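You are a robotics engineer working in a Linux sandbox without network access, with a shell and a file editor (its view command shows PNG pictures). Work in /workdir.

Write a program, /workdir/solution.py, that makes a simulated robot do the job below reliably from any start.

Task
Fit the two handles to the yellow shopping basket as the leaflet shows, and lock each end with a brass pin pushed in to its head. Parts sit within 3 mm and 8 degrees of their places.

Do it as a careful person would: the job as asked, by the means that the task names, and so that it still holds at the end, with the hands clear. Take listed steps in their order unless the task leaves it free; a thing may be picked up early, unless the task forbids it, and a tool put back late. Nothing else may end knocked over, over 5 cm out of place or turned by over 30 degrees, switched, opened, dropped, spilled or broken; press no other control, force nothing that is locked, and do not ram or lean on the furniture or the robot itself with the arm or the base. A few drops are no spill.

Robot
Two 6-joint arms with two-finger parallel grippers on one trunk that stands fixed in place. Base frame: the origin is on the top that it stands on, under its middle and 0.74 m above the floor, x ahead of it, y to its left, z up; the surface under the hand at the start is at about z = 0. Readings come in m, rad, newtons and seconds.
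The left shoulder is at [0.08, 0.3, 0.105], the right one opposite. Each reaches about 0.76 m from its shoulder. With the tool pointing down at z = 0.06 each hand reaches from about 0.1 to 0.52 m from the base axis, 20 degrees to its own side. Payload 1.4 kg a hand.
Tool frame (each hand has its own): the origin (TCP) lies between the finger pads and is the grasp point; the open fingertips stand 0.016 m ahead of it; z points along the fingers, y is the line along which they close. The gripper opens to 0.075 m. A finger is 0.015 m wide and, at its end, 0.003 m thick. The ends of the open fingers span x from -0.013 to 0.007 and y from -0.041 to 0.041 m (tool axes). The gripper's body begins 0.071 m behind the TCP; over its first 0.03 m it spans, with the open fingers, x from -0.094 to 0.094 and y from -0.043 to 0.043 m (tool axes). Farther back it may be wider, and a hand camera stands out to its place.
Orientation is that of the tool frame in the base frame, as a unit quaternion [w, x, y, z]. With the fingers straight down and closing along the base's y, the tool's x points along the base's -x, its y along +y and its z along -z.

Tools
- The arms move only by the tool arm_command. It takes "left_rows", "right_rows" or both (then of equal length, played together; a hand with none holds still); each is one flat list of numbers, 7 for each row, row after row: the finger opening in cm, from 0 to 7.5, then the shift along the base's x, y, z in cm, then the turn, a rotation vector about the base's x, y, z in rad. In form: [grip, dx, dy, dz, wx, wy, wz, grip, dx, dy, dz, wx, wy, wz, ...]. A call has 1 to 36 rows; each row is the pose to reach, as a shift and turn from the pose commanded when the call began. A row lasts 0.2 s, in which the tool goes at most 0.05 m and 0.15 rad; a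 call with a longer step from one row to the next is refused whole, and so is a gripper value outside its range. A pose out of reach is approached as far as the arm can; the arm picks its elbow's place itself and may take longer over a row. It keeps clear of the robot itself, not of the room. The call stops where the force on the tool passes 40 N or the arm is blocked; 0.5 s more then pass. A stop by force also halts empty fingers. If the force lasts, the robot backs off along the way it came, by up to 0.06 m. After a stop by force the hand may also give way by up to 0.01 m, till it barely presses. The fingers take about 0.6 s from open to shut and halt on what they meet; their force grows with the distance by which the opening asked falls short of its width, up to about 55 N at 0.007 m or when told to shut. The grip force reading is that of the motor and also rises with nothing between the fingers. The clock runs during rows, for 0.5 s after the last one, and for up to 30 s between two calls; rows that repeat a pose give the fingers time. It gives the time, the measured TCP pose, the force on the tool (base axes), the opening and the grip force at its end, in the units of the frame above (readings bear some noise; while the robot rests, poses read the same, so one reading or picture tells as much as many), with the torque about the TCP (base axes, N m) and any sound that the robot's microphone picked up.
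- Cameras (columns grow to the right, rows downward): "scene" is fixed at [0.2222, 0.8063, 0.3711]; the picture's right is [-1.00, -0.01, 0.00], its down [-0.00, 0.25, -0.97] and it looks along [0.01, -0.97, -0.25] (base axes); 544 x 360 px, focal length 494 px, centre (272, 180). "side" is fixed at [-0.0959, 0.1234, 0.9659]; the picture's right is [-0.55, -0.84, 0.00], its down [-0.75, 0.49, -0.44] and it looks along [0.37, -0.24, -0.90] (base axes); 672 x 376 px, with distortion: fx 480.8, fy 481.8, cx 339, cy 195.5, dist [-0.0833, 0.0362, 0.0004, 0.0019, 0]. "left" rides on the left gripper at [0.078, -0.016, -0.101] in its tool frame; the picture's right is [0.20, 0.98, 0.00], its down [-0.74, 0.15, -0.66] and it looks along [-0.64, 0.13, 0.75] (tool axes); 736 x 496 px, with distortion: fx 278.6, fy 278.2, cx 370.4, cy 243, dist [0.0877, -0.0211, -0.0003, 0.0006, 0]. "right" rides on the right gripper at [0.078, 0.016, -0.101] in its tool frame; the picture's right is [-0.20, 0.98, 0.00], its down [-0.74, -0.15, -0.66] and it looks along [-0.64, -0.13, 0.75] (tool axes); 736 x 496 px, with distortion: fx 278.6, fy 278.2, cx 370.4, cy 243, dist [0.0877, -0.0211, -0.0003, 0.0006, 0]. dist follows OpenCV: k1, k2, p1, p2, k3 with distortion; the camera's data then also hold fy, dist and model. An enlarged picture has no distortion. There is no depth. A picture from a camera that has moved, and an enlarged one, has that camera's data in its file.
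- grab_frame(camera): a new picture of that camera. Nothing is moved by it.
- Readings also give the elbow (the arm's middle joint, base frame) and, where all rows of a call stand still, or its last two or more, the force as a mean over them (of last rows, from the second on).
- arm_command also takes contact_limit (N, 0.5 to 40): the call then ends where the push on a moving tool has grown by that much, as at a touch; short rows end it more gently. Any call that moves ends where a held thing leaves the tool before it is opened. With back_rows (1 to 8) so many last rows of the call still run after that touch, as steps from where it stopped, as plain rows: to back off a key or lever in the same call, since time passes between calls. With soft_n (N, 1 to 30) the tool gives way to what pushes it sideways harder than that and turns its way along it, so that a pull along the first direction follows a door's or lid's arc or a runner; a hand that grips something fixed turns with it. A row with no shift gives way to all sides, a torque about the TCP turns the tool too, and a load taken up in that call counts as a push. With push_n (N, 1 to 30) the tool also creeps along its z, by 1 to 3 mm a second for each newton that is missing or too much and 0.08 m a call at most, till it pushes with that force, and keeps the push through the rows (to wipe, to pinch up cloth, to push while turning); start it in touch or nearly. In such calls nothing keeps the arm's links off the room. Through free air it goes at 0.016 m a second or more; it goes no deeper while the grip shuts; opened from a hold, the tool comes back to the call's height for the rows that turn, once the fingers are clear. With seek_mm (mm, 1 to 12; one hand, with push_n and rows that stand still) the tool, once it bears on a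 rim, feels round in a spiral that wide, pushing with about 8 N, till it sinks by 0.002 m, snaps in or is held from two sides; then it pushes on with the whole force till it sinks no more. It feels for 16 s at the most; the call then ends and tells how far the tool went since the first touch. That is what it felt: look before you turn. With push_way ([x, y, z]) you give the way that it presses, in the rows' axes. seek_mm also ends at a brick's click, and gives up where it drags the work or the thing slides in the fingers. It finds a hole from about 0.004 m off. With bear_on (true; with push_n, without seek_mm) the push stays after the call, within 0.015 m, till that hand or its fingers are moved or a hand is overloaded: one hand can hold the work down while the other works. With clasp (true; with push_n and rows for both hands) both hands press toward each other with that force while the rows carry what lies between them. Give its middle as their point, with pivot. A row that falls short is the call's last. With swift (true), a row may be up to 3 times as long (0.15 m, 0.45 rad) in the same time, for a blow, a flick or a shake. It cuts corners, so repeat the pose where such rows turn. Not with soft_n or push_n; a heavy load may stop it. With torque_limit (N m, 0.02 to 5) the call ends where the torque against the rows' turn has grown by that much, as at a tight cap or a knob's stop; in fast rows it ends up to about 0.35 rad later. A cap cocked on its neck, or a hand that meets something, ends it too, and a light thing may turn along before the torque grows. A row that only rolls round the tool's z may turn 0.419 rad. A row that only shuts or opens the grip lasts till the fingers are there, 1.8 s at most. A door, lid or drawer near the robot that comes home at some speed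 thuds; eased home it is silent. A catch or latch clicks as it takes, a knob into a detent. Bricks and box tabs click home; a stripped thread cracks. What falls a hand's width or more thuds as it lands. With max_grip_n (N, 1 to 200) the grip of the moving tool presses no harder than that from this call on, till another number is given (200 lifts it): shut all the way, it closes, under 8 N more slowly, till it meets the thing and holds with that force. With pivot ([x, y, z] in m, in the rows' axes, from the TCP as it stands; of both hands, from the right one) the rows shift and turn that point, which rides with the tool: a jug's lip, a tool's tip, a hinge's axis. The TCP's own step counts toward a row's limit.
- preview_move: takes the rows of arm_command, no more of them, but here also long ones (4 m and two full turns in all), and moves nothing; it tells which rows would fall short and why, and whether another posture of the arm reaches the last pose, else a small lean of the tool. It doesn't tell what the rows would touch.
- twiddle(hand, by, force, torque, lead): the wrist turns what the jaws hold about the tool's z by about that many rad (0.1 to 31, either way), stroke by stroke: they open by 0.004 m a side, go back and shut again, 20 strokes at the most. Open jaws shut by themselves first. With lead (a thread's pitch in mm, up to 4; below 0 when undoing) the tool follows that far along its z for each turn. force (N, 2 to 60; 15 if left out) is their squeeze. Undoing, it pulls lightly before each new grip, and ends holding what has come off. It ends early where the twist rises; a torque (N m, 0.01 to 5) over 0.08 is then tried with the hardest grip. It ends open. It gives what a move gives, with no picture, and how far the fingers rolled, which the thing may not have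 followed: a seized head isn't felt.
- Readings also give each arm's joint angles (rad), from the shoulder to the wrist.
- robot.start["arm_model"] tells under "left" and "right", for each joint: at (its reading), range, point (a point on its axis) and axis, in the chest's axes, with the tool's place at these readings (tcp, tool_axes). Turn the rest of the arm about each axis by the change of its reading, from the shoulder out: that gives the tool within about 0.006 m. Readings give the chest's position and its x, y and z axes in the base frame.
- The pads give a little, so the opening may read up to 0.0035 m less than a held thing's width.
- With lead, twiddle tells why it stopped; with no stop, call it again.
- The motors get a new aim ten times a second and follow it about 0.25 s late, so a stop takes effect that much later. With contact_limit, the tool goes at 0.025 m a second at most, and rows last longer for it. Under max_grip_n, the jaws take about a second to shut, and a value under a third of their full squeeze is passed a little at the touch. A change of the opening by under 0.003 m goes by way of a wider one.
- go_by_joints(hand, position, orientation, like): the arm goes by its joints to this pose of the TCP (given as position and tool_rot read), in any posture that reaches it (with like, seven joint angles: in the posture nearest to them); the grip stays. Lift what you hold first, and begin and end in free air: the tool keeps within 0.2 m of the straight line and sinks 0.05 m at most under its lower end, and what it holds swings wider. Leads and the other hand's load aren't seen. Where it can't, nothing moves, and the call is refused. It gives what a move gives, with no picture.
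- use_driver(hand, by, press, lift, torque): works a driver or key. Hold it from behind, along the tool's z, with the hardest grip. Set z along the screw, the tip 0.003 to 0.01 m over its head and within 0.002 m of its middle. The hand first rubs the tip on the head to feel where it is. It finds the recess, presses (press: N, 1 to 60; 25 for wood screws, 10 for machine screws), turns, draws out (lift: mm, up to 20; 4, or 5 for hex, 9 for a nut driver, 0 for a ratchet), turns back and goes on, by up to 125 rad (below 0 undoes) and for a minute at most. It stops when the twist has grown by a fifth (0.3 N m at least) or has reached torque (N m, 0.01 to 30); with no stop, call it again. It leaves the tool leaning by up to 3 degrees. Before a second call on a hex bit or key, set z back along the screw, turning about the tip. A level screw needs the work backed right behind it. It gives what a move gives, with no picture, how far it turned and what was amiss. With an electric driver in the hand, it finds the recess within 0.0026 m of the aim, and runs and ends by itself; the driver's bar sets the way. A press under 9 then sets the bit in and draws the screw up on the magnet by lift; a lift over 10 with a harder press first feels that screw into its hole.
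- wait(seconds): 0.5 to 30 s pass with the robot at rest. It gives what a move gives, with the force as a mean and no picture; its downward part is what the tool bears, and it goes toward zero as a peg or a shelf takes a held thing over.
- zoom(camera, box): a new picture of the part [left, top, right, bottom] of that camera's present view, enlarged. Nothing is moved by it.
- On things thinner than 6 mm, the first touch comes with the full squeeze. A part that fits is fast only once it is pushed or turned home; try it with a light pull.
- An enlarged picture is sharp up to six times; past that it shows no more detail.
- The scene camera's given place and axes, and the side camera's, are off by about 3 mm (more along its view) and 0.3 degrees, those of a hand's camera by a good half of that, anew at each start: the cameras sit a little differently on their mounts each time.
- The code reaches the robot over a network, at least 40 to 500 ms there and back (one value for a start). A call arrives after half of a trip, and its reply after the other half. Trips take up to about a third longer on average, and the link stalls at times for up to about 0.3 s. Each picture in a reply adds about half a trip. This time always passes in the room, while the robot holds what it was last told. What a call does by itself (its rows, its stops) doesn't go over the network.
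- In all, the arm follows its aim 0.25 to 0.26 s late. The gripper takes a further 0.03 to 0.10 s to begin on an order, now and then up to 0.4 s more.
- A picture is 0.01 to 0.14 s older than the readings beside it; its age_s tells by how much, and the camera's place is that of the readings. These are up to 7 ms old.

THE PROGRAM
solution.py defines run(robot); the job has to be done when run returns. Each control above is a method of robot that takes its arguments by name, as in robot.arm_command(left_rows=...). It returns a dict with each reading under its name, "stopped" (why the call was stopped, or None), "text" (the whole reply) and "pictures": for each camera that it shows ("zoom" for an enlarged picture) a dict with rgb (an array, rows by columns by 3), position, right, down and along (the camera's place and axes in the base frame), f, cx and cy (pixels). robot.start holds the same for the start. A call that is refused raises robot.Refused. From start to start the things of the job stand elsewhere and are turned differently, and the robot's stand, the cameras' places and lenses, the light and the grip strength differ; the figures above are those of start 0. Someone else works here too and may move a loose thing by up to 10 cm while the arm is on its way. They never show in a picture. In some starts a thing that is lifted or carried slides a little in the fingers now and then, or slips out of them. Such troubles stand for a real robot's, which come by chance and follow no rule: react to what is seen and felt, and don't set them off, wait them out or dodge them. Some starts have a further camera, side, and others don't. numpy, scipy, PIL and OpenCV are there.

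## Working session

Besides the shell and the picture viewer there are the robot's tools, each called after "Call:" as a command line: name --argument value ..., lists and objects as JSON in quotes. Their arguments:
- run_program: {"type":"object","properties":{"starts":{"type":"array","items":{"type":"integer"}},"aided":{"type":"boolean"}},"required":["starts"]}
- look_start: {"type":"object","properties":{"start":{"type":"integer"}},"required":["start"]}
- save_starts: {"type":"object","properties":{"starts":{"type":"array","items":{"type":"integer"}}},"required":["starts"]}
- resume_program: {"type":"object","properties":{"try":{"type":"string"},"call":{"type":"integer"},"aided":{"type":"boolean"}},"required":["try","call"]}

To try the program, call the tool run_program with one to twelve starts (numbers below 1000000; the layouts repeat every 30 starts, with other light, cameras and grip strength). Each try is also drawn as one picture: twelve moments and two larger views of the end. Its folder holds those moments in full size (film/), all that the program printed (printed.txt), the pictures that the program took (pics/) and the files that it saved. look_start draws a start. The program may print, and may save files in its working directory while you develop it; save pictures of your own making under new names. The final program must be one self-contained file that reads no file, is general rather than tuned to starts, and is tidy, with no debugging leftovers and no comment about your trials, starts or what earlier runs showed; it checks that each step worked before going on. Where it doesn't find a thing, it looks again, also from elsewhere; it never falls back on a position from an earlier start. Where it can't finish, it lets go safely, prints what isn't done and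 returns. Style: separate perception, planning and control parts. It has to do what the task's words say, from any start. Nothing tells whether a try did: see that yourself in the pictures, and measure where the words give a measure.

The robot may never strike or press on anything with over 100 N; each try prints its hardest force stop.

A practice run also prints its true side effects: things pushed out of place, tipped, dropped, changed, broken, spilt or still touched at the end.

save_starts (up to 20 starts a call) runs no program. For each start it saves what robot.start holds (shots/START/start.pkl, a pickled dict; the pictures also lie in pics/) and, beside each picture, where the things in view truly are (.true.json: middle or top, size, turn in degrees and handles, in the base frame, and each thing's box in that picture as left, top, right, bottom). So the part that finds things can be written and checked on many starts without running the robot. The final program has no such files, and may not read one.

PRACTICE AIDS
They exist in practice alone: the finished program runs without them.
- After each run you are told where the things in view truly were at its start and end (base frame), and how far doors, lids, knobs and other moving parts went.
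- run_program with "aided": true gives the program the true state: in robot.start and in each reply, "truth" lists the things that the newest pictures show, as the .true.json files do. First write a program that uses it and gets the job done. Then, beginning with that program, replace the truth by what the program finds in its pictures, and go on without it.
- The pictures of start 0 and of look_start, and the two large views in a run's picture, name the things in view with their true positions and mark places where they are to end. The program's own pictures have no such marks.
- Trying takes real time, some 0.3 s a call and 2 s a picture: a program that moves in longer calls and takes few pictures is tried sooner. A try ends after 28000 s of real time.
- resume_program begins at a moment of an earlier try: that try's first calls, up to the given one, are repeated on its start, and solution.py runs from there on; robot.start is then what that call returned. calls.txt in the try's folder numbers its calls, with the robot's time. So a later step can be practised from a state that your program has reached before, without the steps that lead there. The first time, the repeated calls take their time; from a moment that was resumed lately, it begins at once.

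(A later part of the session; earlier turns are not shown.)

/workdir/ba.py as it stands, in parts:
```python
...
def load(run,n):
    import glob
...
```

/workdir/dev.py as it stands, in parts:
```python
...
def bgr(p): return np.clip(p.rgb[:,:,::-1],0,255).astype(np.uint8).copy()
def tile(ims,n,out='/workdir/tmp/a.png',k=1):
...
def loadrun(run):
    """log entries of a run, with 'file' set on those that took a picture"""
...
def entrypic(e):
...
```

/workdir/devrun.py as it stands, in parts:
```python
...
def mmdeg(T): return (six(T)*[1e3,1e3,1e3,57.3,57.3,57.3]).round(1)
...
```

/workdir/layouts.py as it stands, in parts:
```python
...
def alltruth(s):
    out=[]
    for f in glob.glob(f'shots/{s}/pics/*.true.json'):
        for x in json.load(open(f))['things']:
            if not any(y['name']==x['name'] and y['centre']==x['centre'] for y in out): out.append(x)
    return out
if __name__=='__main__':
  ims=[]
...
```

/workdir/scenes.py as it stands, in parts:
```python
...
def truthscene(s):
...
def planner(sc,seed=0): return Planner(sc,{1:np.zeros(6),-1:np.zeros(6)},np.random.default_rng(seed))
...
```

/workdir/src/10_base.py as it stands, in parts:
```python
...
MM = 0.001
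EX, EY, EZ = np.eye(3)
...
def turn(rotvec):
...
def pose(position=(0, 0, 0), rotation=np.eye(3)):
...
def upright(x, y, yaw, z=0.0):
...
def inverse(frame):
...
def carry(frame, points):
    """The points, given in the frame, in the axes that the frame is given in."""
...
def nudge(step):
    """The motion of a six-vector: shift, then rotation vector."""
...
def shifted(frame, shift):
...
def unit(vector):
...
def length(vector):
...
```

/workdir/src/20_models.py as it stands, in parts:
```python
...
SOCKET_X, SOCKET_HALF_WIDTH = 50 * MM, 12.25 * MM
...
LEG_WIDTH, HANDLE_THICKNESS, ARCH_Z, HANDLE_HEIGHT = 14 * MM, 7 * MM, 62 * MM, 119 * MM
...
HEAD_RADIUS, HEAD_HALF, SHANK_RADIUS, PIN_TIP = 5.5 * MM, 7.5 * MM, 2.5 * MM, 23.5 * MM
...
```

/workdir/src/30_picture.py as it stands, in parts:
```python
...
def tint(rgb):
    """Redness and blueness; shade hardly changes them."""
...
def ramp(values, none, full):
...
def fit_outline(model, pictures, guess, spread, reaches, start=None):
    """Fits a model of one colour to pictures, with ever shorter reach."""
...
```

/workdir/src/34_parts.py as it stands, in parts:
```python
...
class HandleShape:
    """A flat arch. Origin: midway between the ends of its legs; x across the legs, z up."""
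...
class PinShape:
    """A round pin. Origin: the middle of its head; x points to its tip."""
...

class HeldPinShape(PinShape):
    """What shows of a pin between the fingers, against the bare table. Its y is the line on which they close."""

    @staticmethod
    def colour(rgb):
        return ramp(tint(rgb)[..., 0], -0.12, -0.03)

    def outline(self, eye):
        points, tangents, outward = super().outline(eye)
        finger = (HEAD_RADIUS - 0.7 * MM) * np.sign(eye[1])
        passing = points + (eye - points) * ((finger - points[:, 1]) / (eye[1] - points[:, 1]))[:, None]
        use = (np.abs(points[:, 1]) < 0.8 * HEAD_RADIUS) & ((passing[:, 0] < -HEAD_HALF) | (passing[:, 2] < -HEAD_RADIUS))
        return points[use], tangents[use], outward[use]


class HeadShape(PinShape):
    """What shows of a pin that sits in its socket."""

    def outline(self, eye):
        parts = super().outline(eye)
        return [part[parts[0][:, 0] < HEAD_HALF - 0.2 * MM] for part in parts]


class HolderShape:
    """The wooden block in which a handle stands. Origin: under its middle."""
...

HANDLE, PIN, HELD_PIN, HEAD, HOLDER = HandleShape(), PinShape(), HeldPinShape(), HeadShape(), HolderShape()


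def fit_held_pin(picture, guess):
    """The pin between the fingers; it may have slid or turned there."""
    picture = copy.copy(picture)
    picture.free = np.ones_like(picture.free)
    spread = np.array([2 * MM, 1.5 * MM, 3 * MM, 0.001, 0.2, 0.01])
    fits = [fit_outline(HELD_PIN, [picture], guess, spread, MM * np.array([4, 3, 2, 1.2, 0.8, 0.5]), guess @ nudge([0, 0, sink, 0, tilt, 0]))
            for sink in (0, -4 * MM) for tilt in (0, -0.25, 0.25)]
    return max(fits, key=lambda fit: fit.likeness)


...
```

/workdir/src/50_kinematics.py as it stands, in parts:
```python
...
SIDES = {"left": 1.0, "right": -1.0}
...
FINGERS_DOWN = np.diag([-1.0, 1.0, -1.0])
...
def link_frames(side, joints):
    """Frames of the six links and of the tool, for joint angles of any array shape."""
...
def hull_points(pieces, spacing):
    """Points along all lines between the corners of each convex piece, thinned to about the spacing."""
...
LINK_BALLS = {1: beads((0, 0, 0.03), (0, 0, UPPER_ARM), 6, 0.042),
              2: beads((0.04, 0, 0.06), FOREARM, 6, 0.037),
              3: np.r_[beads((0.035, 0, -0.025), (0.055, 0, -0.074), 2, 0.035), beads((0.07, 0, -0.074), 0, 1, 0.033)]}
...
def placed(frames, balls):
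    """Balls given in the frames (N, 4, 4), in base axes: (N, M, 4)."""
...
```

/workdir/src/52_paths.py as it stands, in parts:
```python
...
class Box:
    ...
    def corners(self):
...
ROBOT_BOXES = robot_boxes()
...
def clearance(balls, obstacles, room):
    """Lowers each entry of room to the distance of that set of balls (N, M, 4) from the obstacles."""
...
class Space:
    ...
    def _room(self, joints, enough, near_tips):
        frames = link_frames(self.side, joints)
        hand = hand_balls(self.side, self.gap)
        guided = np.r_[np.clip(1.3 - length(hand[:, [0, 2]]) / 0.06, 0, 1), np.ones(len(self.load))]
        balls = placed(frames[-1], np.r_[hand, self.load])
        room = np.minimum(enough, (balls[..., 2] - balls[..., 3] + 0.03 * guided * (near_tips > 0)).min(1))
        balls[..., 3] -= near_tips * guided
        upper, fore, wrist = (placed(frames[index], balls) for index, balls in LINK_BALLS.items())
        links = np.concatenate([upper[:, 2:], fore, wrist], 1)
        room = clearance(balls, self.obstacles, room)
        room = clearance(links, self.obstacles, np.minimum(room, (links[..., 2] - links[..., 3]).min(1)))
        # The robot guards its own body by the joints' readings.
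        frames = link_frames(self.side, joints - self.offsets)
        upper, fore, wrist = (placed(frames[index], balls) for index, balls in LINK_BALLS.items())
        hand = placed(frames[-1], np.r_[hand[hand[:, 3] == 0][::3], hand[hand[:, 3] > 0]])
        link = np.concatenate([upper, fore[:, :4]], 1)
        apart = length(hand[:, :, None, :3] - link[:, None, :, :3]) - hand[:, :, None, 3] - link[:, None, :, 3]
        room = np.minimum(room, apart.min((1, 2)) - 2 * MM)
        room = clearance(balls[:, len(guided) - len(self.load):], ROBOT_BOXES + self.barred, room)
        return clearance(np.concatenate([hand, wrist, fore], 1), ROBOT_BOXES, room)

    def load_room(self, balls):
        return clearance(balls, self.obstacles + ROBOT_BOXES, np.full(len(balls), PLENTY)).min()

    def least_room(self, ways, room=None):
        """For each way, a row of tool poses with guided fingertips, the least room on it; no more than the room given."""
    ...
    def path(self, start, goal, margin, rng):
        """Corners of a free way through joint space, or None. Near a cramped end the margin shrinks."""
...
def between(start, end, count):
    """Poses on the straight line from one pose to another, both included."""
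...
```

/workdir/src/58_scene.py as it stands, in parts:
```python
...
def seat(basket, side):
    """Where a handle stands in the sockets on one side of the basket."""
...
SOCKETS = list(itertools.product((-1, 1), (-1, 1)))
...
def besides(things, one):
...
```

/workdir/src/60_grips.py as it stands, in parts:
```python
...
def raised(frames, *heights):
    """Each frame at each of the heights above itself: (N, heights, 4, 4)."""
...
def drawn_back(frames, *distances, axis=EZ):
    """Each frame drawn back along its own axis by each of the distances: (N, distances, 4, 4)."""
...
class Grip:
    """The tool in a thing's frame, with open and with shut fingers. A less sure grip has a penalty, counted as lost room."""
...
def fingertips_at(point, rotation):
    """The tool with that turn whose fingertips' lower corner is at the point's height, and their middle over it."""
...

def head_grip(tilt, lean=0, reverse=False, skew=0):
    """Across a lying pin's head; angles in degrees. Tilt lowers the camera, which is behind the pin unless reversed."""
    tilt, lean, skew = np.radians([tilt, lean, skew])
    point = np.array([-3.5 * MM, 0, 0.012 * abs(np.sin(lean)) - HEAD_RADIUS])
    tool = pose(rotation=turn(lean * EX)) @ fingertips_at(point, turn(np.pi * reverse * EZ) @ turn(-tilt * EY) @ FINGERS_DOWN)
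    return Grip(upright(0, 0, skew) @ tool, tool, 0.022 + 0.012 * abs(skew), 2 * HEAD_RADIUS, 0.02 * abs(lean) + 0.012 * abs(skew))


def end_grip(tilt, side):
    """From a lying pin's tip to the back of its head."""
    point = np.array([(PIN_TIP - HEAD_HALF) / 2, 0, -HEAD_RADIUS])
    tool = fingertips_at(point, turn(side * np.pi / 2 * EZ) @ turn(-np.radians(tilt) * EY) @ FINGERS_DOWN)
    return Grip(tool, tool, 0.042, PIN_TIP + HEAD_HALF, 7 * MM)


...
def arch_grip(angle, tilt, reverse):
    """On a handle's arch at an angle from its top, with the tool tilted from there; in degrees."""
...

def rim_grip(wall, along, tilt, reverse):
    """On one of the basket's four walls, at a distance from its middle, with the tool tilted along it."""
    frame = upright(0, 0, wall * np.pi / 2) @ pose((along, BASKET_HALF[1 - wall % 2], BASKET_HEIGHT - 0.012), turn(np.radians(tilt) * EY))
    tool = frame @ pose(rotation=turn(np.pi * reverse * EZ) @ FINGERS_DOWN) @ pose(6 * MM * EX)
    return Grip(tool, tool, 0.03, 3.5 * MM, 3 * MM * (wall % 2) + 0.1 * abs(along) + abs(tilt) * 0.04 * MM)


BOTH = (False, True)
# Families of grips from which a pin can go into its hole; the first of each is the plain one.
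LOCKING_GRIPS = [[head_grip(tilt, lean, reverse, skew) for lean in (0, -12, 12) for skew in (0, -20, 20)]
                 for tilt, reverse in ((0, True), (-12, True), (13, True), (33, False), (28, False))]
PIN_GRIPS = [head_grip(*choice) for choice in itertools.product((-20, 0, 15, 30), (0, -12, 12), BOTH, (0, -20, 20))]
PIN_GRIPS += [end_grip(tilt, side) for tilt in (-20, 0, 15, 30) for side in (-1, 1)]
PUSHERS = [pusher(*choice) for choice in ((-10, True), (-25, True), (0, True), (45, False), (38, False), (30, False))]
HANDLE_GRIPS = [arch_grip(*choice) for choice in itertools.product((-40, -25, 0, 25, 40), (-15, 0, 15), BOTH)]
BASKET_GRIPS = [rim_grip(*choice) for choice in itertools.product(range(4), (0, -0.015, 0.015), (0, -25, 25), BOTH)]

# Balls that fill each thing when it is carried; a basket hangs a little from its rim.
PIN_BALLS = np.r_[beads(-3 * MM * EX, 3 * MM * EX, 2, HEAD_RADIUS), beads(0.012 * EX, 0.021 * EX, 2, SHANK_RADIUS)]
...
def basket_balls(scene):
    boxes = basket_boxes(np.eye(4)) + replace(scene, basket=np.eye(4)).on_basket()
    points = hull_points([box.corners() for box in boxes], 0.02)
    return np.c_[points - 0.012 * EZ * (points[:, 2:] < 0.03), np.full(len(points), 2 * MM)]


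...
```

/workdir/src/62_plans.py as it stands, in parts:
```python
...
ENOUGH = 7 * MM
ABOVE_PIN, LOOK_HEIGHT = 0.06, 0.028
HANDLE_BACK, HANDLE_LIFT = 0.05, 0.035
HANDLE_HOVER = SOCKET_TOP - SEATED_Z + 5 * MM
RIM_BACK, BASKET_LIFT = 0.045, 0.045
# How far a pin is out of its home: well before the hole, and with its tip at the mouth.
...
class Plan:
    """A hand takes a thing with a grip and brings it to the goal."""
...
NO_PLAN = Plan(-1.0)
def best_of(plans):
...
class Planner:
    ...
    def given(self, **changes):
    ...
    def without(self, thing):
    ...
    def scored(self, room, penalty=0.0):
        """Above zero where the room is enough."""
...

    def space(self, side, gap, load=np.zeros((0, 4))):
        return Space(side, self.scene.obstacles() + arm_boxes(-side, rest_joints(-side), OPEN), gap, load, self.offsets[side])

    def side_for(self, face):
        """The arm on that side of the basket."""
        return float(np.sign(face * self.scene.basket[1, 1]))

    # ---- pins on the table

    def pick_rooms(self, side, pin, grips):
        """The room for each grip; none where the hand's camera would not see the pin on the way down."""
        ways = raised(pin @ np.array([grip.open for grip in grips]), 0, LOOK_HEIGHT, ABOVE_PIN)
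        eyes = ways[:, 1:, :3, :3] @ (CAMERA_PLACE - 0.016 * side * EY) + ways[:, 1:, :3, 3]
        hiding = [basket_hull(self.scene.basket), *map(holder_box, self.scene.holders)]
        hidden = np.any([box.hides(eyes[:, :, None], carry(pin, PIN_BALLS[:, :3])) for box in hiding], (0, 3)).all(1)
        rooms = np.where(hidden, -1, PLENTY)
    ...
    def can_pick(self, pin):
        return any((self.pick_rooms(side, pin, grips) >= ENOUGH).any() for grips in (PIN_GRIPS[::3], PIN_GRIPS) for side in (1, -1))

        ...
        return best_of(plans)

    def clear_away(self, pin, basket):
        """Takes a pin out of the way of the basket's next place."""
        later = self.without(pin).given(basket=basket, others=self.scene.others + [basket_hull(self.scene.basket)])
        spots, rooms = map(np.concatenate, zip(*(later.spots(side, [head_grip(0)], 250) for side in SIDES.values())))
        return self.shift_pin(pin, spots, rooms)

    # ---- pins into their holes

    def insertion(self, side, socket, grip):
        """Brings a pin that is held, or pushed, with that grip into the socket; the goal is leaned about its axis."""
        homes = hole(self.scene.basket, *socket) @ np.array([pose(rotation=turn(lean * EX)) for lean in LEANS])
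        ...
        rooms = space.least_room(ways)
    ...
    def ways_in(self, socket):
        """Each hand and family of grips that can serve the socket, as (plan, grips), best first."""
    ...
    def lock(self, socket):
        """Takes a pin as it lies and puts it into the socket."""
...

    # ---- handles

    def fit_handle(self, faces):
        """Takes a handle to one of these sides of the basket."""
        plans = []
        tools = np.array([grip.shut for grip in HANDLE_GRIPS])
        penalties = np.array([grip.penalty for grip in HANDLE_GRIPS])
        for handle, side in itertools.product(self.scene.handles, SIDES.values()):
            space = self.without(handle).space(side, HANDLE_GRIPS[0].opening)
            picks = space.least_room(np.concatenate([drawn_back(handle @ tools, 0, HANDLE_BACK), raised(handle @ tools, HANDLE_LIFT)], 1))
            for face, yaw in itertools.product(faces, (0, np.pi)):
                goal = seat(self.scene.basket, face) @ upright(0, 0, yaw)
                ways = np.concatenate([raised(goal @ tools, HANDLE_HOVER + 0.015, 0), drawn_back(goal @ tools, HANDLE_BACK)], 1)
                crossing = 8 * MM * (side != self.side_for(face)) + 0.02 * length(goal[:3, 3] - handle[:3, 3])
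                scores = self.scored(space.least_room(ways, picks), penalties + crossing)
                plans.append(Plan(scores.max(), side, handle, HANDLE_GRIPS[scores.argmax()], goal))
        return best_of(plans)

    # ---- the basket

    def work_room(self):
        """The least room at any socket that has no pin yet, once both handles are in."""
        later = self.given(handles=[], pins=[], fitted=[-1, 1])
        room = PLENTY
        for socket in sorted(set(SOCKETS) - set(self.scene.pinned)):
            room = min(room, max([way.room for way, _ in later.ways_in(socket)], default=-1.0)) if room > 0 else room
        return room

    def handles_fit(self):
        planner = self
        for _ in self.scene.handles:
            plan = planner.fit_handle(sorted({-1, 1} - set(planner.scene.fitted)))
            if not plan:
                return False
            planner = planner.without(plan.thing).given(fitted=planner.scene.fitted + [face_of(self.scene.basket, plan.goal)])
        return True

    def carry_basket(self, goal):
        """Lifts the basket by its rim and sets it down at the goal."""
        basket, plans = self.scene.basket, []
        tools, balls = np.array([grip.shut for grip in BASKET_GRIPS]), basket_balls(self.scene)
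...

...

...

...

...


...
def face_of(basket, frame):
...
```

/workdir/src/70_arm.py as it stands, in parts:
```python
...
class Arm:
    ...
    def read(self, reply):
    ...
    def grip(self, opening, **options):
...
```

```bash
cd /workdir && python3 - <<'EOF'
def sub(f,a,b,n=1):
    s=open(f).read(); assert s.count(a)>=1,(f,a); open(f,'w').write(s.replace(a,b) if n==0 else s.replace(a,b,n))
f='/workdir/src/52_paths.py'
s=open(f).read()
a=s.index("        # The robot guards its own body"); b=s.index("    def load_room")
s=s[:a]+'''        room = clearance(balls[:, len(hand):], ROBOT_BOXES + self.barred, room)
        return np.minimum(room, self._body_room(joints - self.offsets, hand, enough))

    def _body_room(self, readings, hand, enough):
        """The robot guards its own body by the joints' readings, so that no room is needed for their errors."""
        frames = link_frames(self.side, readings)
        upper, fore, wrist = (placed(frames[index], balls) for index, balls in LINK_BALLS.items())
        hand = placed(frames[-1], np.r_[hand[hand[:, 3] == 0][::2], hand[hand[:, 3] > 0] - (0, 0, 0, 3 * MM)])
        link = np.concatenate([upper, fore[:, :4]], 1)
        apart = length(hand[:, :, None, :3] - link[:, None, :, :3]) - hand[:, :, None, 3] - link[:, None, :, 3]
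        room = np.minimum(enough, apart.min((1, 2)) - 2 * MM)
        return clearance(np.concatenate([hand, wrist, fore], 1), ROBOT_BOXES, room) + 3 * MM

'''+s[b:]
open(f,'w').write(s)
sub('/workdir/src/60_grips.py',"HANDLE_GRIPS = [arch_grip(*choice) for choice in itertools.product((-40, -25, 0, 25, 40), (-15, 0, 15), BOTH)]",
"HANDLE_GRIPS = [arch_grip(0.8 * angle, 0.2 * angle, reverse) for angle in range(-55, 56, 5) for reverse in BOTH]")
sub('/workdir/src/62_plans.py',"HANDLE_BACK, HANDLE_LIFT = 0.05, 0.035","HANDLE_BACK, HANDLE_LIFT = 0.035, 0.03")
sub('/workdir/src/62_plans.py',"HANDLE_HOVER + 0.015","HANDLE_HOVER + 0.008")
EOF
cat > t.py <<'EOF'
from scenes import *
def edge_grip(leg,tilt,face,reverse):
    frame=pose((leg*SOCKET_X,0,0.056),turn(face*np.radians(tilt)*EX))
    tool=frame@pose(rotation=turn((np.pi/2+np.pi*reverse)*EZ)@FINGERS_DOWN)@pose((0,0,-10*MM))
    return Grip(tool,tool,.032,LEG_WIDTH,8*MM)
base=list(HANDLE_GRIPS); EG=[edge_grip(*c) for c in itertools.product((-1,1),(45,55),(-1,1),BOTH)]
for s in range(30):
    P=planner(truthscene(s)); o=[]
    for G in (base,base+EG):
        HANDLE_GRIPS[:]=G; p=P.fit_handle([-1,1]); o.append('%.0f'%(p.score*1e3-30) if p else '--')
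        if p:
            q=P.without(p.thing).given(fitted=[face_of(P.scene.basket,p.goal)]).fit_handle([-face_of(P.scene.basket,p.goal)]); o.append('%.0f'%(q.score*1e3-30) if q else '--')
        o.append('|')
    print(s,*o)
EOF
python3 t.py
```

```text
0 15 8 | 15 10 |
1 18 18 | 18 18 |
2 18 11 | 18 11 |
3 18 17 | 18 17 |
4 16 5 | 16 5 |
5 19 17 | 19 17 |
6 18 18 | 18 18 |
7 18 18 | 18 18 |
8 8 7 | 9 8 |
9 17 15 | 17 15 |
10 17 14 | 17 14 |
11 19 -- | 19 10 |
12 18 9 | 18 10 |
13 14 -7 | 14 7 |
14 17 16 | 17 16 |
15 15 3 | 15 5 |
16 9 2 | 11 11 |
17 5 -- | 11 10 |
18 18 18 | 18 18 |
19 18 -- | 18 10 |
20 19 19 | 19 19 |
21 18 -- | 18 10 |
22 17 16 | 17 16 |
23 17 16 | 17 16 |
24 17 6 | 17 6 |
25 17 16 | 17 16 |
26 17 16 | 17 16 |
27 18 16 | 18 16 |
28 17 -4 | 17 -4 |
29 17 -- | 17 -3 |
```

```bash
cd /workdir && python3 - <<'EOF'
s=open('layouts.py').read()
s=s.replace("    return out\nif __name__","""    f=f'runs/019_start{s}/dump.pkl'
    if os.path.exists(f):
        for e in pickle.load(open(f,'rb')):
            for x in e['truth'] or []:
                if not any(y['name']==x['name'] and length(np.array(y['centre'])-x['centre'])<.006 for y in out): out.append(x)
    return out
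if __name__""")
open('layouts.py','w').write(s)
EOF
cat > t.py <<'EOF'
from scenes import *
ch=list(itertools.product((-20, 0, 15, 30), (0, -12, 12,-25,25), BOTH, (0, -20, 20))); G=[head_grip(*c) for c in ch]
ech=[('end',t,sd) for t in (-20, 0, 15, 30) for sd in (-1, 1)]; G+=[end_grip(*c[1:]) for c in ech]; ch+=ech
pen=np.array([g.penalty for g in G])
for s in range(30):
    P=planner(truthscene(s)); sc=P.scene
    if len(sc.pins)!=4: print(s,'pins',len(sc.pins))
    for p in sc.pins:
        o=[]
        for Q in (P,P.given(handles=[],fitted=[-1,1]),P.given(handles=[],basket=pose((1,0,0)))):
            R=np.array([Q.pick_rooms(sd,p,G) for sd in(1,-1)]); k=np.unravel_index(np.where(R>=ENOUGH,R-pen+1,R).argmax(),R.shape); o.append((round(R[k]*1e3),'LR'[k[0]],ch[k[1]]))
        if o[1][0]<10 or o[1][2][0]=='end' or abs(o[1][2][1])>12: print(s,mmdeg(p)[[0,1,5]],'in basket',mmdeg(inverse(sc.basket)@p)[[0,1,5]].round(),*o)
EOF
python3 t.py
```

```text
3 [160.47   5.85 -79.01] in basket [-133.   -6.  -78.] (22, 'L', (30, 25, False, 0)) (22, 'L', (30, 25, False, 0)) (22, 'L', (0, 0, False, 0))
3 [  71.47 -168.7   144.01] in basket [-219. -183.  145.] (13, 'L', (30, 25, True, 0)) (13, 'L', (30, 25, True, 0)) (13, 'L', (30, 25, True, 0))
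3 [ 315.26 -117.48  -70.01] in basket [  23. -127.  -69.] (-1, 'R', (-20, -25, False, 0)) (8, 'R', (30, 25, True, 20)) (22, 'L', (15, 0, False, 0))
4 [186.31 179.75 156.01] in basket [-104.  120.  156.] (10, 'L', (-20, -12, False, 20)) (22, 'L', (15, 25, True, 20)) (22, 'L', (-20, 0, True, 0))
5 [160.88 220.86 -59.  ] in basket [-122.  172.  -58.] (20, 'L', ('end', 0, 1)) (22, 'L', ('end', -20, 1)) (22, 'L', ('end', -20, 1))
5 [276.1  172.75   9.  ] in basket [ -6. 126.  10.] (17, 'L', (30, -25, False, 0)) (22, 'L', (15, -25, False, 0)) (22, 'L', (0, 0, False, 0))
6 [ 396.94  116.97 -173.01] in basket [ 107.  107. -173.] (22, 'L', (15, 25, True, 0)) (21, 'L', (0, 25, True, 0)) (22, 'L', (15, 0, True, 0))
6 [ 346.12 -112.39   10.  ] in basket [  56. -122.   10.] (21, 'R', ('end', -20, -1)) (22, 'R', (0, 25, False, 0)) (22, 'L', (30, 0, False, 0))
8 [142.   219.88 -29.  ] in basket [-130.  127.  -27.] (1, 'L', (15, 0, False, 20)) (4, 'L', ('end', 0, 1)) (22, 'L', (-20, 12, False, 0))
8 [259.58 216.01  87.01] in basket [-12. 128.  89.] (0, 'L', (0, 0, False, -20)) (0, 'L', (0, -25, False, -20)) (22, 'L', (-20, 0, True, 0))
10 [ 309.92 -333.89 -172.01] in basket [315.  91. -86.] (22, 'R', ('end', -20, 1)) (22, 'R', ('end', -20, 1)) (22, 'R', ('end', -20, 1))
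10 [ 67.47  68.85 -79.01] in basket [-104. -123.    7.] (7, 'R', (0, 0, True, 20)) (6, 'R', (0, 12, True, 0)) (22, 'R', (0, -12, True, 0))
11 [461.66 132.34 135.01] in basket [143. 251. 161.] (18, 'R', (30, -25, True, 0)) (22, 'L', (30, -25, True, -20)) (18, 'R', (30, -25, True, 0))
12 pins 3
12 [104.    10.   -90.01] in basket [-163.   54.  -97.] (9, 'L', (30, 0, False, 0)) (9, 'L', (30, 0, False, 0)) (22, 'L', (0, -12, False, 0))
13 [349.26 157.52 -70.01] in basket [ 130.  176. -100.] (8, 'L', (0, -12, False, 0)) (13, 'L', ('end', 0, 1)) (7, 'L', (-20, 0, False, 0))
14 [ 140.94 -180.24 -104.01] in basket [-158.   27.  168.] (2, 'R', ('end', 15, 1)) (6, 'R', ('end', 15, 1)) (15, 'R', ('end', 30, 1))
17 [366.78 -67.24 148.01] in basket [157.   4. 150.] (0, 'R', (15, 0, True, -20)) (0, 'R', (15, 0, True, -20)) (22, 'L', (30, 0, True, 0))
18 [106.87 212.64  67.  ] in basket [-189.  194.   70.] (-1, 'L', ('end', 0, -1)) (0, 'L', ('end', -20, -1)) (0, 'L', ('end', -20, -1))
20 [195.25 216.96 131.01] in basket [-85. 198. 133.] (22, 'L', ('end', 0, -1)) (22, 'L', ('end', 0, -1)) (22, 'R', (30, 0, False, 0))
20 [  88.56 -160.6   161.01] in basket [-178. -183.  163.] (20, 'L', ('end', 30, 1)) (20, 'L', ('end', 30, 1)) (22, 'R', ('end', -20, -1))
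21 [148.13 221.86 140.01] in basket [  6. 218. 120.] (10, 'L', (0, -25, True, 0)) (9, 'L', (0, 25, True, -20)) (22, 'R', (30, -25, False, 20))
21 [ 339.98 -262.56  176.01] in basket [  21. -303.  156.] (11, 'R', ('end', -20, 1)) (11, 'R', ('end', -20, 1)) (11, 'R', ('end', -20, 1))
23 [190.   214.14  -1.  ] in basket [-286.  -55.   87.] (7, 'L', ('end', 30, -1)) (10, 'L', ('end', 0, 1)) (10, 'L', ('end', 0, 1))
23 [ 229.66 -311.34 -135.01] in basket [240. -34. -47.] (7, 'R', (30, -25, True, 0)) (7, 'R', (30, -25, True, 0)) (7, 'R', (30, -25, True, 0))
24 [ 80.42 132.01  93.01] in basket [-210.  -82.  178.] (19, 'L', ('end', 15, 1)) (19, 'L', ('end', 15, 1)) (22, 'L', (-20, 0, True, 20))
25 [342.24 103.06 -62.  ] in basket [ 162.  -66. -148.] (15, 'L', (15, -25, False, 0)) (16, 'L', (15, -25, False, 0)) (22, 'L', (0, 0, False, 0))
26 [ 185.1  -294.75   -9.  ] in basket [-233.   -0.  -98.] (13, 'R', ('end', 30, 1)) (16, 'R', ('end', 0, -1)) (16, 'R', ('end', 0, -1))
27 [119.12  -9.39  10.  ] in basket [ -8. 152. -71.] (19, 'R', ('end', 0, 1)) (18, 'R', ('end', 0, 1)) (22, 'L', (-20, 0, False, 0))
29 [382.39 270.53  18.  ] in basket [100. 129.  16.] (22, 'L', (0, -12, False, 0)) (22, 'L', ('end', 0, 1)) (22, 'L', (0, 0, False, 0))
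29 [334.65   5.05  48.  ] in basket [  43. -135.   46.] (21, 'R', (30, 25, False, 0)) (22, 'R', (30, 25, False, 0)) (22, 'L', (-20, 0, False, 0))
```

```bash
cd /workdir && cat > t.py <<'EOF'
from scenes import *
def hg(t,l,r,k,a):
    g=head_grip(t,l,r,k); sh=pose((a*MM,0,0)); return Grip(sh@g.open,sh@g.shut,g.opening,g.width,g.penalty+abs(a)*.2*MM)
ch=list(itertools.product((-30,-15, 0, 15, 30,45), (0, -10, 10,-20,20), BOTH, (0, -15, 15,-30,30),(0,18))); G=[hg(*c) for c in ch]
ech=[('end',t,sd) for t in (-30,-15, 0, 15, 30,45) for sd in (-1, 1)]; E=[end_grip(*c[1:]) for c in ech]
for s in (3,4,5,6,8,10,11,12,13,14,17,18,20,21,23,24,25,26,27,29):
    P=planner(truthscene(s)); sc=P.scene
    for p in sc.pins:
        o=[]; Q=P.given(handles=[],fitted=[-1,1])
        if max(Q.pick_rooms(sd,p,PIN_GRIPS[:-8]).max() for sd in(1,-1))>.012: continue
        for Q in (P,P.given(handles=[],fitted=[-1,1]),P.given(handles=[],basket=pose((1,0,0)))):
            pen=np.array([g.penalty for g in G])
            R=np.array([Q.pick_rooms(sd,p,G) for sd in(1,-1)]); k=np.unravel_index(np.where(R>=ENOUGH,R-pen+1,R).argmax(),R.shape)
            e=max(Q.pick_rooms(sd,p,E).max() for sd in(1,-1))
            o.append('%2d %s %-24s e%2d |'%(round(R[k]*1e3),'LR'[k[0]],str(ch[k[1]]).replace(' ',''),max(e*1e3,-1)))
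        print('%2d'%s,mmdeg(p)[[0,1]].round(),*o)
EOF
time python3 t.py
```

```text
 3 [  71. -169.] 18 L (30,20,True,0,18)        e 8 | 18 L (30,20,True,0,18)        e 8 | 18 L (30,20,True,0,18)        e 8 |
 3 [ 315. -117.]  0 R (15,0,True,30,18)        e-1 | 13 R (30,20,True,15,18)       e 0 | 22 L (15,0,False,0,0)         e22 |
 4 [186. 180.] 17 L (-15,-10,False,30,18)    e 0 | 22 L (15,20,True,30,0)        e 9 | 22 L (-15,0,True,0,0)         e22 |
 5 [161. 221.] 22 L (30,-10,False,-30,18)    e22 | 22 L (30,-10,False,-30,18)    e22 | 22 R (30,0,True,0,18)         e22 |
 6 [397. 117.] 19 L (0,20,True,0,0)          e 9 | 19 L (0,20,True,0,0)          e 9 | 22 L (15,0,True,0,0)          e22 |
 6 [ 346. -112.] 20 R (-15,20,False,-15,0)     e16 | 22 R (30,20,False,0,0)        e13 | 22 L (30,0,False,0,0)         e22 |
 8 [142. 220.]  7 L (15,-10,False,30,18)     e 0 | 12 L (0,-10,False,30,0)       e 4 | 20 L (-15,10,False,0,0)       e 9 |
 8 [260. 216.]  3 L (-15,20,False,-30,0)     e 0 | 13 L (30,20,True,30,18)       e 0 | 22 L (-15,0,True,0,0)         e22 |
10 [ 310. -334.]  9 R (30,0,True,0,0)          e21 |  9 R (30,0,True,0,0)          e21 |  9 R (30,0,True,0,0)          e21 |
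10 [67. 69.]  9 R (0,0,True,15,0)          e-1 |  8 L (45,0,False,15,0)        e-1 | 22 R (0,0,True,-15,0)         e22 |
12 [104.  10.] 13 L (-15,0,False,0,0)        e-1 | 13 L (-15,0,False,0,0)        e-1 | 22 L (0,-10,False,0,0)        e22 |
13 [349. 158.] 13 L (15,-10,False,0,18)      e14 | 13 L (15,-10,False,0,18)      e14 | 13 L (-15,0,False,0,18)       e14 |
14 [ 141. -180.]  0 R (30,10,True,30,0)        e 2 |  2 R (30,0,True,30,18)        e 5 |  9 L (45,0,False,0,0)         e15 |
17 [367. -67.]  5 L (15,10,True,-30,0)       e-1 |  5 L (15,10,True,-30,0)       e-1 | 22 L (30,0,True,0,0)          e22 |
18 [107. 213.]  0 L (-30,10,False,30,18)     e 0 |  0 L (-30,10,False,30,18)     e 1 |  0 L (-30,10,False,30,18)     e 1 |
18 [ 92. -11.] 13 L (15,-10,False,30,0)      e 5 | 13 L (15,-10,False,30,0)      e 5 | 22 L (-15,0,True,0,0)         e12 |
21 [148. 222.] 14 R (15,-20,False,30,0)      e 1 | 15 L (15,0,True,30,0)         e 1 | 13 R (45,0,False,0,0)         e 1 |
21 [ 340. -263.]  3 R (45,-20,True,0,0)        e12 |  3 R (45,-20,True,0,0)        e12 |  3 R (45,-20,True,0,0)        e12 |
23 [190. 214.]  5 L (-15,20,True,0,0)        e 7 |  6 L (15,20,False,-30,0)      e10 |  6 L (15,20,False,-30,0)      e10 |
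23 [ 230. -311.] 13 R (30,0,True,0,18)         e 5 | 13 R (30,0,True,0,18)         e 5 | 13 R (30,0,True,0,18)         e 5 |
26 [ 185. -295.]  6 R (-15,20,False,0,18)      e13 |  6 R (-15,20,False,0,18)      e16 |  6 R (-15,20,False,0,18)      e16 |
27 [119.  -9.]  9 R (45,0,False,30,18)       e19 |  8 R (45,0,False,30,18)       e17 | 22 L (-15,0,False,0,0)        e22 |
real	0m35.533s
user	0m34.843s
sys	0m0.775s
```

```bash
cd /workdir && python3 - <<'EOF'
f='/workdir/src/60_grips.py'
s=open(f).read()
a=s.index('def head_grip('); b=s.index('def end_grip')
s=s[:a]+'''def side_grip(tilt, lean=0, reverse=False, skew=0, shank=False):
    """Across a lying pin's head or shank; angles in degrees. Tilt lowers the camera, which is behind the pin unless reversed.

    A skewed pin turns square to the fingers as they shut.
    """
    tilt, lean, skew = np.radians([tilt, lean, skew])
    at = pose((17 * MM if shank else -3.5 * MM) * EX)
    tips = (0.011 * abs(np.sin(lean)) - HEAD_RADIUS) * EZ
    tool = pose(rotation=turn(lean * EX)) @ fingertips_at(tips, turn(np.pi * reverse * EZ) @ turn(-tilt * EY) @ FINGERS_DOWN)
    penalty = 0.05 * lean ** 2 + 0.025 * skew ** 2 + 0.003 * abs(tilt) + 5 * MM * shank
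    return Grip(at @ upright(0, 0, skew) @ tool, at @ tool, 0.022 + 0.009 * abs(skew), 2 * (SHANK_RADIUS if shank else HEAD_RADIUS), penalty)


'''+s[b:]
s=s.replace('''def rim_grip(''','''def leg_grip(leg, tilt, face, reverse):
    """Across the width of one of a handle's legs, with the tool tilted by so many degrees toward one of its faces."""
    frame = pose((leg * SOCKET_X, 0, ARCH_Z - 6 * MM), turn(face * np.radians(tilt) * EX))
    tool = frame @ pose(rotation=turn((0.5 + reverse) * np.pi * EZ) @ FINGERS_DOWN) @ pose(-10 * MM * EZ)
    return Grip(tool, tool, 0.028, LEG_WIDTH, 0.02)


def rim_grip(''')
a=s.index('# Families of grips'); b=s.index('PUSHERS =')
s=s[:a]+'''# Families of grips from which a pin can go into its hole; the first of each is the plain one.
LOCKING_GRIPS = [[side_grip(tilt, lean, reverse, skew) for lean in (0, -10, 10) for skew in (0, -20, 20)]
                 for tilt, reverse in ((0, True), (-12, True), (13, True), (33, False), (28, False))]
PLAIN_GRIPS = [side_grip(tilt, 0, reverse) for tilt in (0, -20, 20, 40) for reverse in BOTH]
PIN_GRIPS = [side_grip(tilt, lean, reverse, skew, shank) for tilt, lean, reverse, skew, shank
             in itertools.product(range(-30, 46, 15), range(-20, 21, 10), BOTH, range(-30, 31, 15), BOTH)
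             if not shank or (tilt >= 30 if reverse else tilt <= 0)]
PIN_GRIPS += [end_grip(tilt, side) for tilt in range(-30, 46, 15) for side in (-1, 1)]
'''+s[b:]
s=s.replace('''BASKET_GRIPS = [rim_grip(*choice) for choice in itertools.product(range(4), (0, -0.015, 0.015), (0, -25, 25), BOTH)]''',
'''HANDLE_GRIPS += [leg_grip(*choice) for choice in itertools.product((-1, 1), (45, 55), (-1, 1), BOTH)]
BASKET_GRIPS = [rim_grip(*choice) for choice in itertools.product(range(4), (0, -0.02, 0.02), (0, -20, 20), BOTH)]''')
s=s.replace("return Grip(tool, tool, 0.03, 3.5 * MM, 3 * MM * (wall % 2) + 0.1","return Grip(tool, tool, 0.03, 3.5 * MM, 0.1")
s=s.replace('''# Balls that fill each thing when it is carried; a basket hangs a little from its rim.''','''# Balls that fill each thing when it is carried.''')
s=s.replace('''    points = hull_points([box.corners() for box in boxes], 0.02)
    return np.c_[points - 0.012 * EZ * (points[:, 2:] < 0.03), np.full(len(points), 2 * MM)]''','''    points = hull_points([box.corners() for box in boxes], 0.016)
    return np.c_[points, np.full(len(points), 2 * MM)]''')
open(f,'w').write(s)

f='/workdir/src/62_plans.py'
s=open(f).read()
s=s.replace("RIM_BACK, BASKET_LIFT = 0.045, 0.045","RIM_BACK = 0.04")
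s=s.replace("for grips in (PIN_GRIPS[::3], PIN_GRIPS) for side in (1, -1))","for grips in (PLAIN_GRIPS, PIN_GRIPS) for side in (1, -1))")
a=s.index('    def clear_away('); b=s.index('    # ---- pins into their holes')
s=s[:a]+s[b:]
s=s.replace("[head_grip(0)]","PLAIN_GRIPS[:2]")
a=s.index('    # ---- handles')
s=s[:a]+'''    # ---- handles

    def fit_handle(self, handle, face):
        """Takes the handle to that side of the basket."""
        plans = []
        tools = np.array([grip.shut for grip in HANDLE_GRIPS])
        penalties = np.array([grip.penalty for grip in HANDLE_GRIPS])
        for side in SIDES.values():
            space = self.without(handle).space(side, HANDLE_GRIPS[0].opening)
            picks = space.least_room(np.concatenate([drawn_back(handle @ tools, 0, HANDLE_BACK), raised(handle @ tools, HANDLE_LIFT)], 1))
            for yaw in (0, np.pi):
                goal = seat(self.scene.basket, face) @ upright(0, 0, yaw)
                ways = np.concatenate([raised(goal @ tools, HANDLE_HOVER + 0.008, 0), drawn_back(goal @ tools, HANDLE_BACK)], 1)
                crossing = 0.05 * max(0, side * (self.scene.basket[1, 3] - goal[1, 3])) + 0.02 * length(goal[:3, 3] - handle[:3, 3])
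                scores = self.scored(space.least_room(ways, picks), penalties + crossing)
                plans.append(Plan(scores.max(), side, handle, HANDLE_GRIPS[scores.argmax()], goal))
        return best_of(plans)

    def next_handle(self, strict=False):
        """The handle to fit now, with an eye to the one after it. If strict, that one has to be possible too."""
        plans = []
        for handle, face in itertools.product(self.scene.handles, sorted({-1, 1} - set(self.scene.fitted))):
            plan = self.fit_handle(handle, face)
            if plan and len(self.scene.handles) > 1 and not self.scene.fitted:
                after = self.without(handle).given(fitted=[face]).next_handle()
                plan = replace(plan, score=plan.score + after.score if after or strict else 0.1 * plan.score)
            plans.append(plan)
        return best_of(plans)

    # ---- the basket

    def carry_basket(self, goal):
        """Takes the basket by its rim and slides it to the goal."""
        basket, plans = self.scene.basket, []
        tools, way = np.array([grip.shut for grip in BASKET_GRIPS]), between(basket, goal, 8)
        for side in SIDES.values():
            rooms = self.without(basket).space(side, 0.004).least_room(way[None, ::2] @ tools[:, None])
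            for place in (basket, goal):
                rooms = self.given(basket=place).space(side, 0.03).least_room(drawn_back(place @ tools, 0, RIM_BACK), rooms)
            scores = self.scored(rooms, np.array([grip.penalty for grip in BASKET_GRIPS]))
            plans.append(Plan(scores.max(), side, basket, BASKET_GRIPS[scores.argmax()], goal))
        return best_of(plans)

    def basket_places(self):
        """Places to which the basket can slide, nearest first."""
        basket, balls = self.scene.basket, basket_balls(self.scene)
        steps = np.arange(-0.105, 0.11, 0.015)
        moves = np.array(list(itertools.product(steps, steps, np.radians([0, -6, 6, -12, 12, -20, 20, -28, 28, -45, 45, -65, 65]))))
        moves = moves[np.argsort(length(moves * (1, 1, 0.1)))][1:]
        space = self.without(basket).space(1, 0)
        least = min(ENOUGH, space.load_room(placed(basket[None], balls)) - MM)
        for x, y, yaw in moves:
            goal = shifted(basket @ upright(0, 0, yaw), (x, y, 0))
            if all(space.load_room(placed(way, balls)) > least for way in (goal[None], between(basket, goal, 8))):
                yield goal

    def move_basket(self, needs, limit=150):
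        """The least move of the basket after which each need, a test of a planner, is met."""
        needs = list(needs)
        for place in itertools.islice(self.basket_places(), limit):
            there = self.given(basket=place)
            unmet = next((need for need in needs if not need(there)), None)
            if unmet is not None:
                needs.sort(key=lambda need: need is not unmet)
            elif plan := self.carry_basket(place):
                return plan
        return NO_PLAN

    def with_handles(self):
        return self.given(handles=[], fitted=[-1, 1])

    def make_room(self, socket=None):
        """Moves the basket so that all the rest can be done, or at least the socket or else the next handle."""
        def served(socket):
            return lambda planner: any(way.room > ENOUGH + 4 * MM for way, _ in planner.with_handles().ways_in(socket))

        def free(pin):
            return lambda planner: planner.with_handles().can_pick(pin)

        pins = [free(pin) for pin in self.scene.pins if free(pin)(self.given(basket=pose(EX)))]
        sockets = [served(other) for other in SOCKETS if other not in self.scene.pinned]
        if socket is None:
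            choices = [[lambda planner: planner.next_handle(True), *sockets, *pins], [lambda planner: planner.next_handle()]]
        else:
            choices = [sockets + pins, [served(socket), lambda planner: any(need(planner) for need in pins)], pins]
        return next(filter(None, (self.move_basket(needs) for needs in choices if not all(need(self) for need in needs))), NO_PLAN)


def face_of(basket, frame):
    return int(np.sign(carry(inverse(basket), frame[:3, 3])[1]))
'''
a=s.index('    def side_for('); b=s.index('    # ---- pins on the table')
s=s[:a]+s[b:]
open(f,'w').write(s)
EOF
cat > simplan.py <<'EOF'
from scenes import *
def gname(g):
    for i,F in enumerate(LOCKING_GRIPS):
        if g in F: return 'f%d.%d'%(i,F.index(g))
    return 'p%.0f'%(g.penalty*1e3)
def simulate(P):
    o=[]
    for _ in range(20):
        sc=P.scene; so=None
        if len(sc.fitted)<2:
            p=P.next_handle()
            if p: o.append('H%s(%s,%.0f)'%('LR'[p.side<0],gname(p.grip),p.score*1e3)); P=P.without(p.thing).given(fitted=sc.fitted+[face_of(sc.basket,p.goal)]); continue
        else:
            todo=[(f,e) for f in sc.fitted for e in(-1,1) if (f,e) not in sc.pinned]
            if not todo or not sc.pins: break
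            todo=[t for t in todo if t[0]==todo[0][0]]
            pl=[P.lock(t) for t in todo]; p=best_of(pl)
            if p: o.append('P%s(%s,%.0f)'%('LR'[p.side<0],gname(p.grip),p.room*1e3)); P=P.without(p.thing).given(pinned=sc.pinned+[todo[[q is p for q in pl].index(True)]]); continue
            p=next(filter(None,map(P.stage,todo)),None)
            if p: o.append('s%s(%s)'%('LR'[p.side<0],gname(p.grip))); P=P.given(pins=besides(sc.pins,p.thing)+[p.goal]); continue
            so=todo[0]
        p=P.make_room(so)
        if not p: o.append('FAIL'); break
        o.append('B%s%s'%('LR'[p.side<0],(mmdeg(p.goal)-mmdeg(sc.basket))[[0,1,5]].round().astype(int).tolist())); P=P.given(basket=p.goal)
    return o
if __name__=='__main__':
    for s in eval(sys.argv[1]):
        t0=time.time(); print(s,*simulate(planner(truthscene(s))),'%.0fs'%(time.time()-t0),flush=True)
EOF
export OMP_NUM_THREADS=1 OPENBLAS_NUM_THREADS=1; (timeout 550 python3 simplan.py "range(0,30,2)" > tmp/s0.txt 2>&1 &  timeout 550 python3 simplan.py "range(1,30,2)" > tmp/s1.txt 2>&1; wait); sort -n tmp/s0.txt tmp/s1.txt
```

```text
0 HR(p2,88) HR(p1,45) PR(f0.4,21) PL(f3.5,12) sR(p2) PR(f1.0,21) sR(p2) PR(f1.0,21) 9s
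1 HL(p1,96) HR(p1,48) PL(f4.6,16) sL(p2) PL(f1.0,21) PR(f1.3,9) sL(p2) PL(f0.0,21) 7s
2 HL(p1,93) HL(p1,45) PL(f0.0,21) PL(f1.8,21) PL(f0.2,21) PR(f4.1,15) 6s
3 HL(p1,95) HR(p1,48) PL(f3.3,18) sR(p9) PL(f1.0,20) sR(p13) PL(f0.3,21) sL(p8) PR(f1.0,13) 9s
4 HL(p1,82) HR(p1,46) PL(f4.0,16) sL(p7) PL(f1.3,21) PL(f2.0,13) sL(p11) PR(f3.0,11) 8s
5 HL(p1,96) HR(p1,49) PL(f0.6,16) PR(f2.5,13) sL(p7) PL(f0.0,21) sL(p8) PR(f3.0,15) 7s
6 HL(p1,96) HR(p1,48) PL(f1.4,11) PL(f4.5,8) PL(f2.7,7) sR(p6) PR(f1.0,15) 6s
7 HL(p1,96) HR(p1,48) PR(f0.0,21) sL(p0) PL(f1.0,19) PR(f1.4,21) PR(f4.4,12) 5s
8 HL(p1,75) HR(p2,37) sL(p8) PL(f1.0,21) sR(p0) PL(f1.0,21) PR(f3.1,19) sL(p10) PL(f0.0,21) 6s
9 HL(p1,93) HR(p2,45) PL(f3.0,19) sL(p0) PL(f1.0,21) PR(f3.6,16) sR(p1) PR(f3.0,15) 7s
10 HL(p1,92) HR(p1,44) PR(f0.3,21) PL(f0.2,15) PR(f0.3,10) BL[15, 0, -6] PL(f3.0,11) 7s
11 HL(p1,77) HR(p20,28) PR(f2.0,13) PR(f2.1,8) sL(p2) PL(f0.0,21) sL(p7) PR(f3.0,19) 7s
12 HR(p2,91) HR(p1,48) PR(f0.0,21) PL(f3.0,10) sR(p9) PR(f1.0,21) 5s
13 HR(p2,86) HR(p1,42) PR(f0.0,21) PL(f4.4,8) sL(p2) PR(f0.0,21) sL(p3) PR(f1.3,21) 5s
14 HL(p1,94) HR(p1,47) sR(p0) PR(f2.0,13) BR[15, 0, -6] PL(f4.0,16) PL(f0.8,19) sR(p7) PR(f1.0,21) 14s
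15 HR(p1,83) HR(p1,38) PR(f0.0,20) PR(f0.4,16) PL(f3.0,19) sR(p7) PR(f0.0,21) 4s
16 HR(p2,76) HR(p1,39) PR(f0.1,21) PL(f3.3,19) PR(f3.0,10) PR(f4.1,8) 4s
17 HL(p2,64) HR(p20,29) PR(f0.6,21) PR(f0.2,13) PR(f3.4,10) BR[0, 0, 12] sL(p15) PR(f1.0,17) 8s
18 HL(p1,96) HR(p1,48) PL(f3.2,19) PL(f0.3,10) sL(p9) PL(f0.0,18) FAIL 10s
19 HL(p20,76) HR(p1,48) PR(f0.4,21) PL(f4.0,16) PR(f4.3,13) sL(p3) PR(f1.0,21) 5s
20 HL(p1,98) HR(p1,49) PL(f3.2,19) PL(f1.6,8) PR(f1.0,11) PL(f2.7,13) 3s
21 HL(p20,76) HR(p1,48) PL(f3.0,19) PR(f0.0,12) PR(f3.5,10) sR(p7) PR(f1.0,21) 5s
22 HL(p1,93) HR(p2,46) PR(f1.6,21) PR(f1.1,21) PR(f2.4,9) BR[-15, 0, 12] sL(p7) PL(f2.0,13) 8s
23 HL(p1,93) HR(p1,47) PL(f2.2,12) PR(f2.0,8) sL(p7) PL(f0.0,16) sR(p7) PR(f1.0,21) 7s
24 HL(p1,83) HR(p1,36) PR(f0.0,21) PR(f1.0,20) PL(f1.1,14) BR[15, 0, 12] PL(f0.6,9) 10s
25 HL(p1,93) HR(p1,47) PR(f0.0,21) sL(p7) PL(f0.0,21) sR(p0) PR(f0.0,16) sR(p2) PR(f0.0,16) 10s
26 HL(p1,93) HR(p1,47) PL(f1.0,19) BL[15, 0, -6] PL(f2.1,13) PR(f0.0,21) sR(p7) PR(f1.0,20) 11s
27 HL(p1,94) HR(p1,46) PL(f3.1,19) PR(f4.0,16) sR(p7) PR(f2.0,13) BL[-30, -15, -6] PL(f2.0,7) 15s
28 HR(p1,81) HR(p1,34) PR(f1.0,21) PR(f0.0,16) PR(f4.6,12) PL(f2.2,10) 5s
29 HL(p20,63) HR(p1,47) PL(f0.0,16) PL(f0.1,11) PR(f3.7,16) sL(p4) PL(f0.3,13) 6s
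```

```bash
cd /workdir && python3 - <<'EOF'
def sub(f,a,b,n=1):
    s=open(f).read(); assert s.count(a)>=1,(f,a); open(f,'w').write(s.replace(a,b) if n==0 else s.replace(a,b,n))
f='/workdir/src/34_parts.py'
s=open(f).read()
a=s.index('class HeldPinShape'); b=s.index('class HeadShape')
s=s[:a]+'''class HeldPinShape(PinShape):
    """What shows of a pin against the bare table, between the fingers of a tool at that pose in its frame."""

    def __init__(self, tool):
        self.to_tool = inverse(tool)

    @staticmethod
    def colour(rgb):
        return ramp(tint(rgb)[..., 0], -0.12, -0.03)

    def outline(self, eye):
        points, tangents, outward = super().outline(eye)
        rays = (points + 0.4 * MM * outward)[:, None] + np.arange(-70, 30)[:, None] * MM * unit(points - eye)[:, None]
        x, y, z = np.moveaxis(carry(self.to_tool, rays), -1, 0)
        use = ~((np.abs(y) > HEAD_RADIUS - 0.8 * MM) & (x < 8 * MM) & (z < 17 * MM)).any(1)
        return points[use], tangents[use], outward[use]


'''+s[b:]
s=s.replace("HANDLE, PIN, HELD_PIN, HEAD, HOLDER = HandleShape(), PinShape(), HeldPinShape(), HeadShape(), HolderShape()","HANDLE, PIN, HEAD, HOLDER = HandleShape(), PinShape(), HeadShape(), HolderShape()")
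s=s.replace('''def fit_held_pin(picture, guess):
    """The pin between the fingers; it may have slid or turned there."""
    picture = copy.copy(picture)
''','''def fit_held_pin(picture, guess, tool):
    """The pin between the fingers of the tool; it may have slid or turned there."""
    shape, picture = HeldPinShape(inverse(guess) @ tool), copy.copy(picture)
''')
s=s.replace('''    spread = np.array([2 * MM, 1.5 * MM, 3 * MM, 0.001, 0.2, 0.01])
    fits = [fit_outline(HELD_PIN, [picture], guess, spread, MM * np.array([4, 3, 2, 1.2, 0.8, 0.5]), guess @ nudge([0, 0, sink, 0, tilt, 0]))''','''    spread = np.array([2.5 * MM, 1.5 * MM, 1.5 * MM, 0.001, 0.06, 0.01])
    fits = [fit_outline(shape, [picture], guess, spread, MM * np.array([4, 3, 2, 1.2, 0.8, 0.5]), guess @ nudge([0, 0, sink, 0, tilt, 0]))''')
open(f,'w').write(s)
EOF
cat > t.py <<'EOF'
from dev import *
ims=[]
for r in (16,17,18):
    L=loadrun(r)
    for e in L:
        if e['name']=='zoom' and e['kw']['camera']=='left' and .008<e['read']['left_finger_gap']<.011:
            Z=entrypic(e); print(r,e['n'],os.path.basename(e['file']),mmdeg(Z.tool))
            ims.append(cv2.putText(cv2.resize(bgr(Z),(368,248)),'%d %d'%(r,e['n']),(5,20),0,.7,(0,0,255),2))
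tile(ims[:12],4)
EOF
python3 t.py
```

```text
18 20 131_zoom.json [ 98.97  74.83  44.96 116.76 102.89 -33.51]
18 24 136_zoom.json [234.12 193.5  102.69 105.08  92.52  -6.29]
18 36 149_zoom.json [231.84 186.09  96.36 105.46  92.67  -6.58]
18 43 156_zoom.json [232.47 178.66  96.05 104.87  93.19  -5.74]
18 50 164_zoom.json [233.36 168.1   97.49 104.69  92.8   -6.1 ]
18 55 169_zoom.json [233.42 162.21  97.27 104.04  93.45  -6.19]
```

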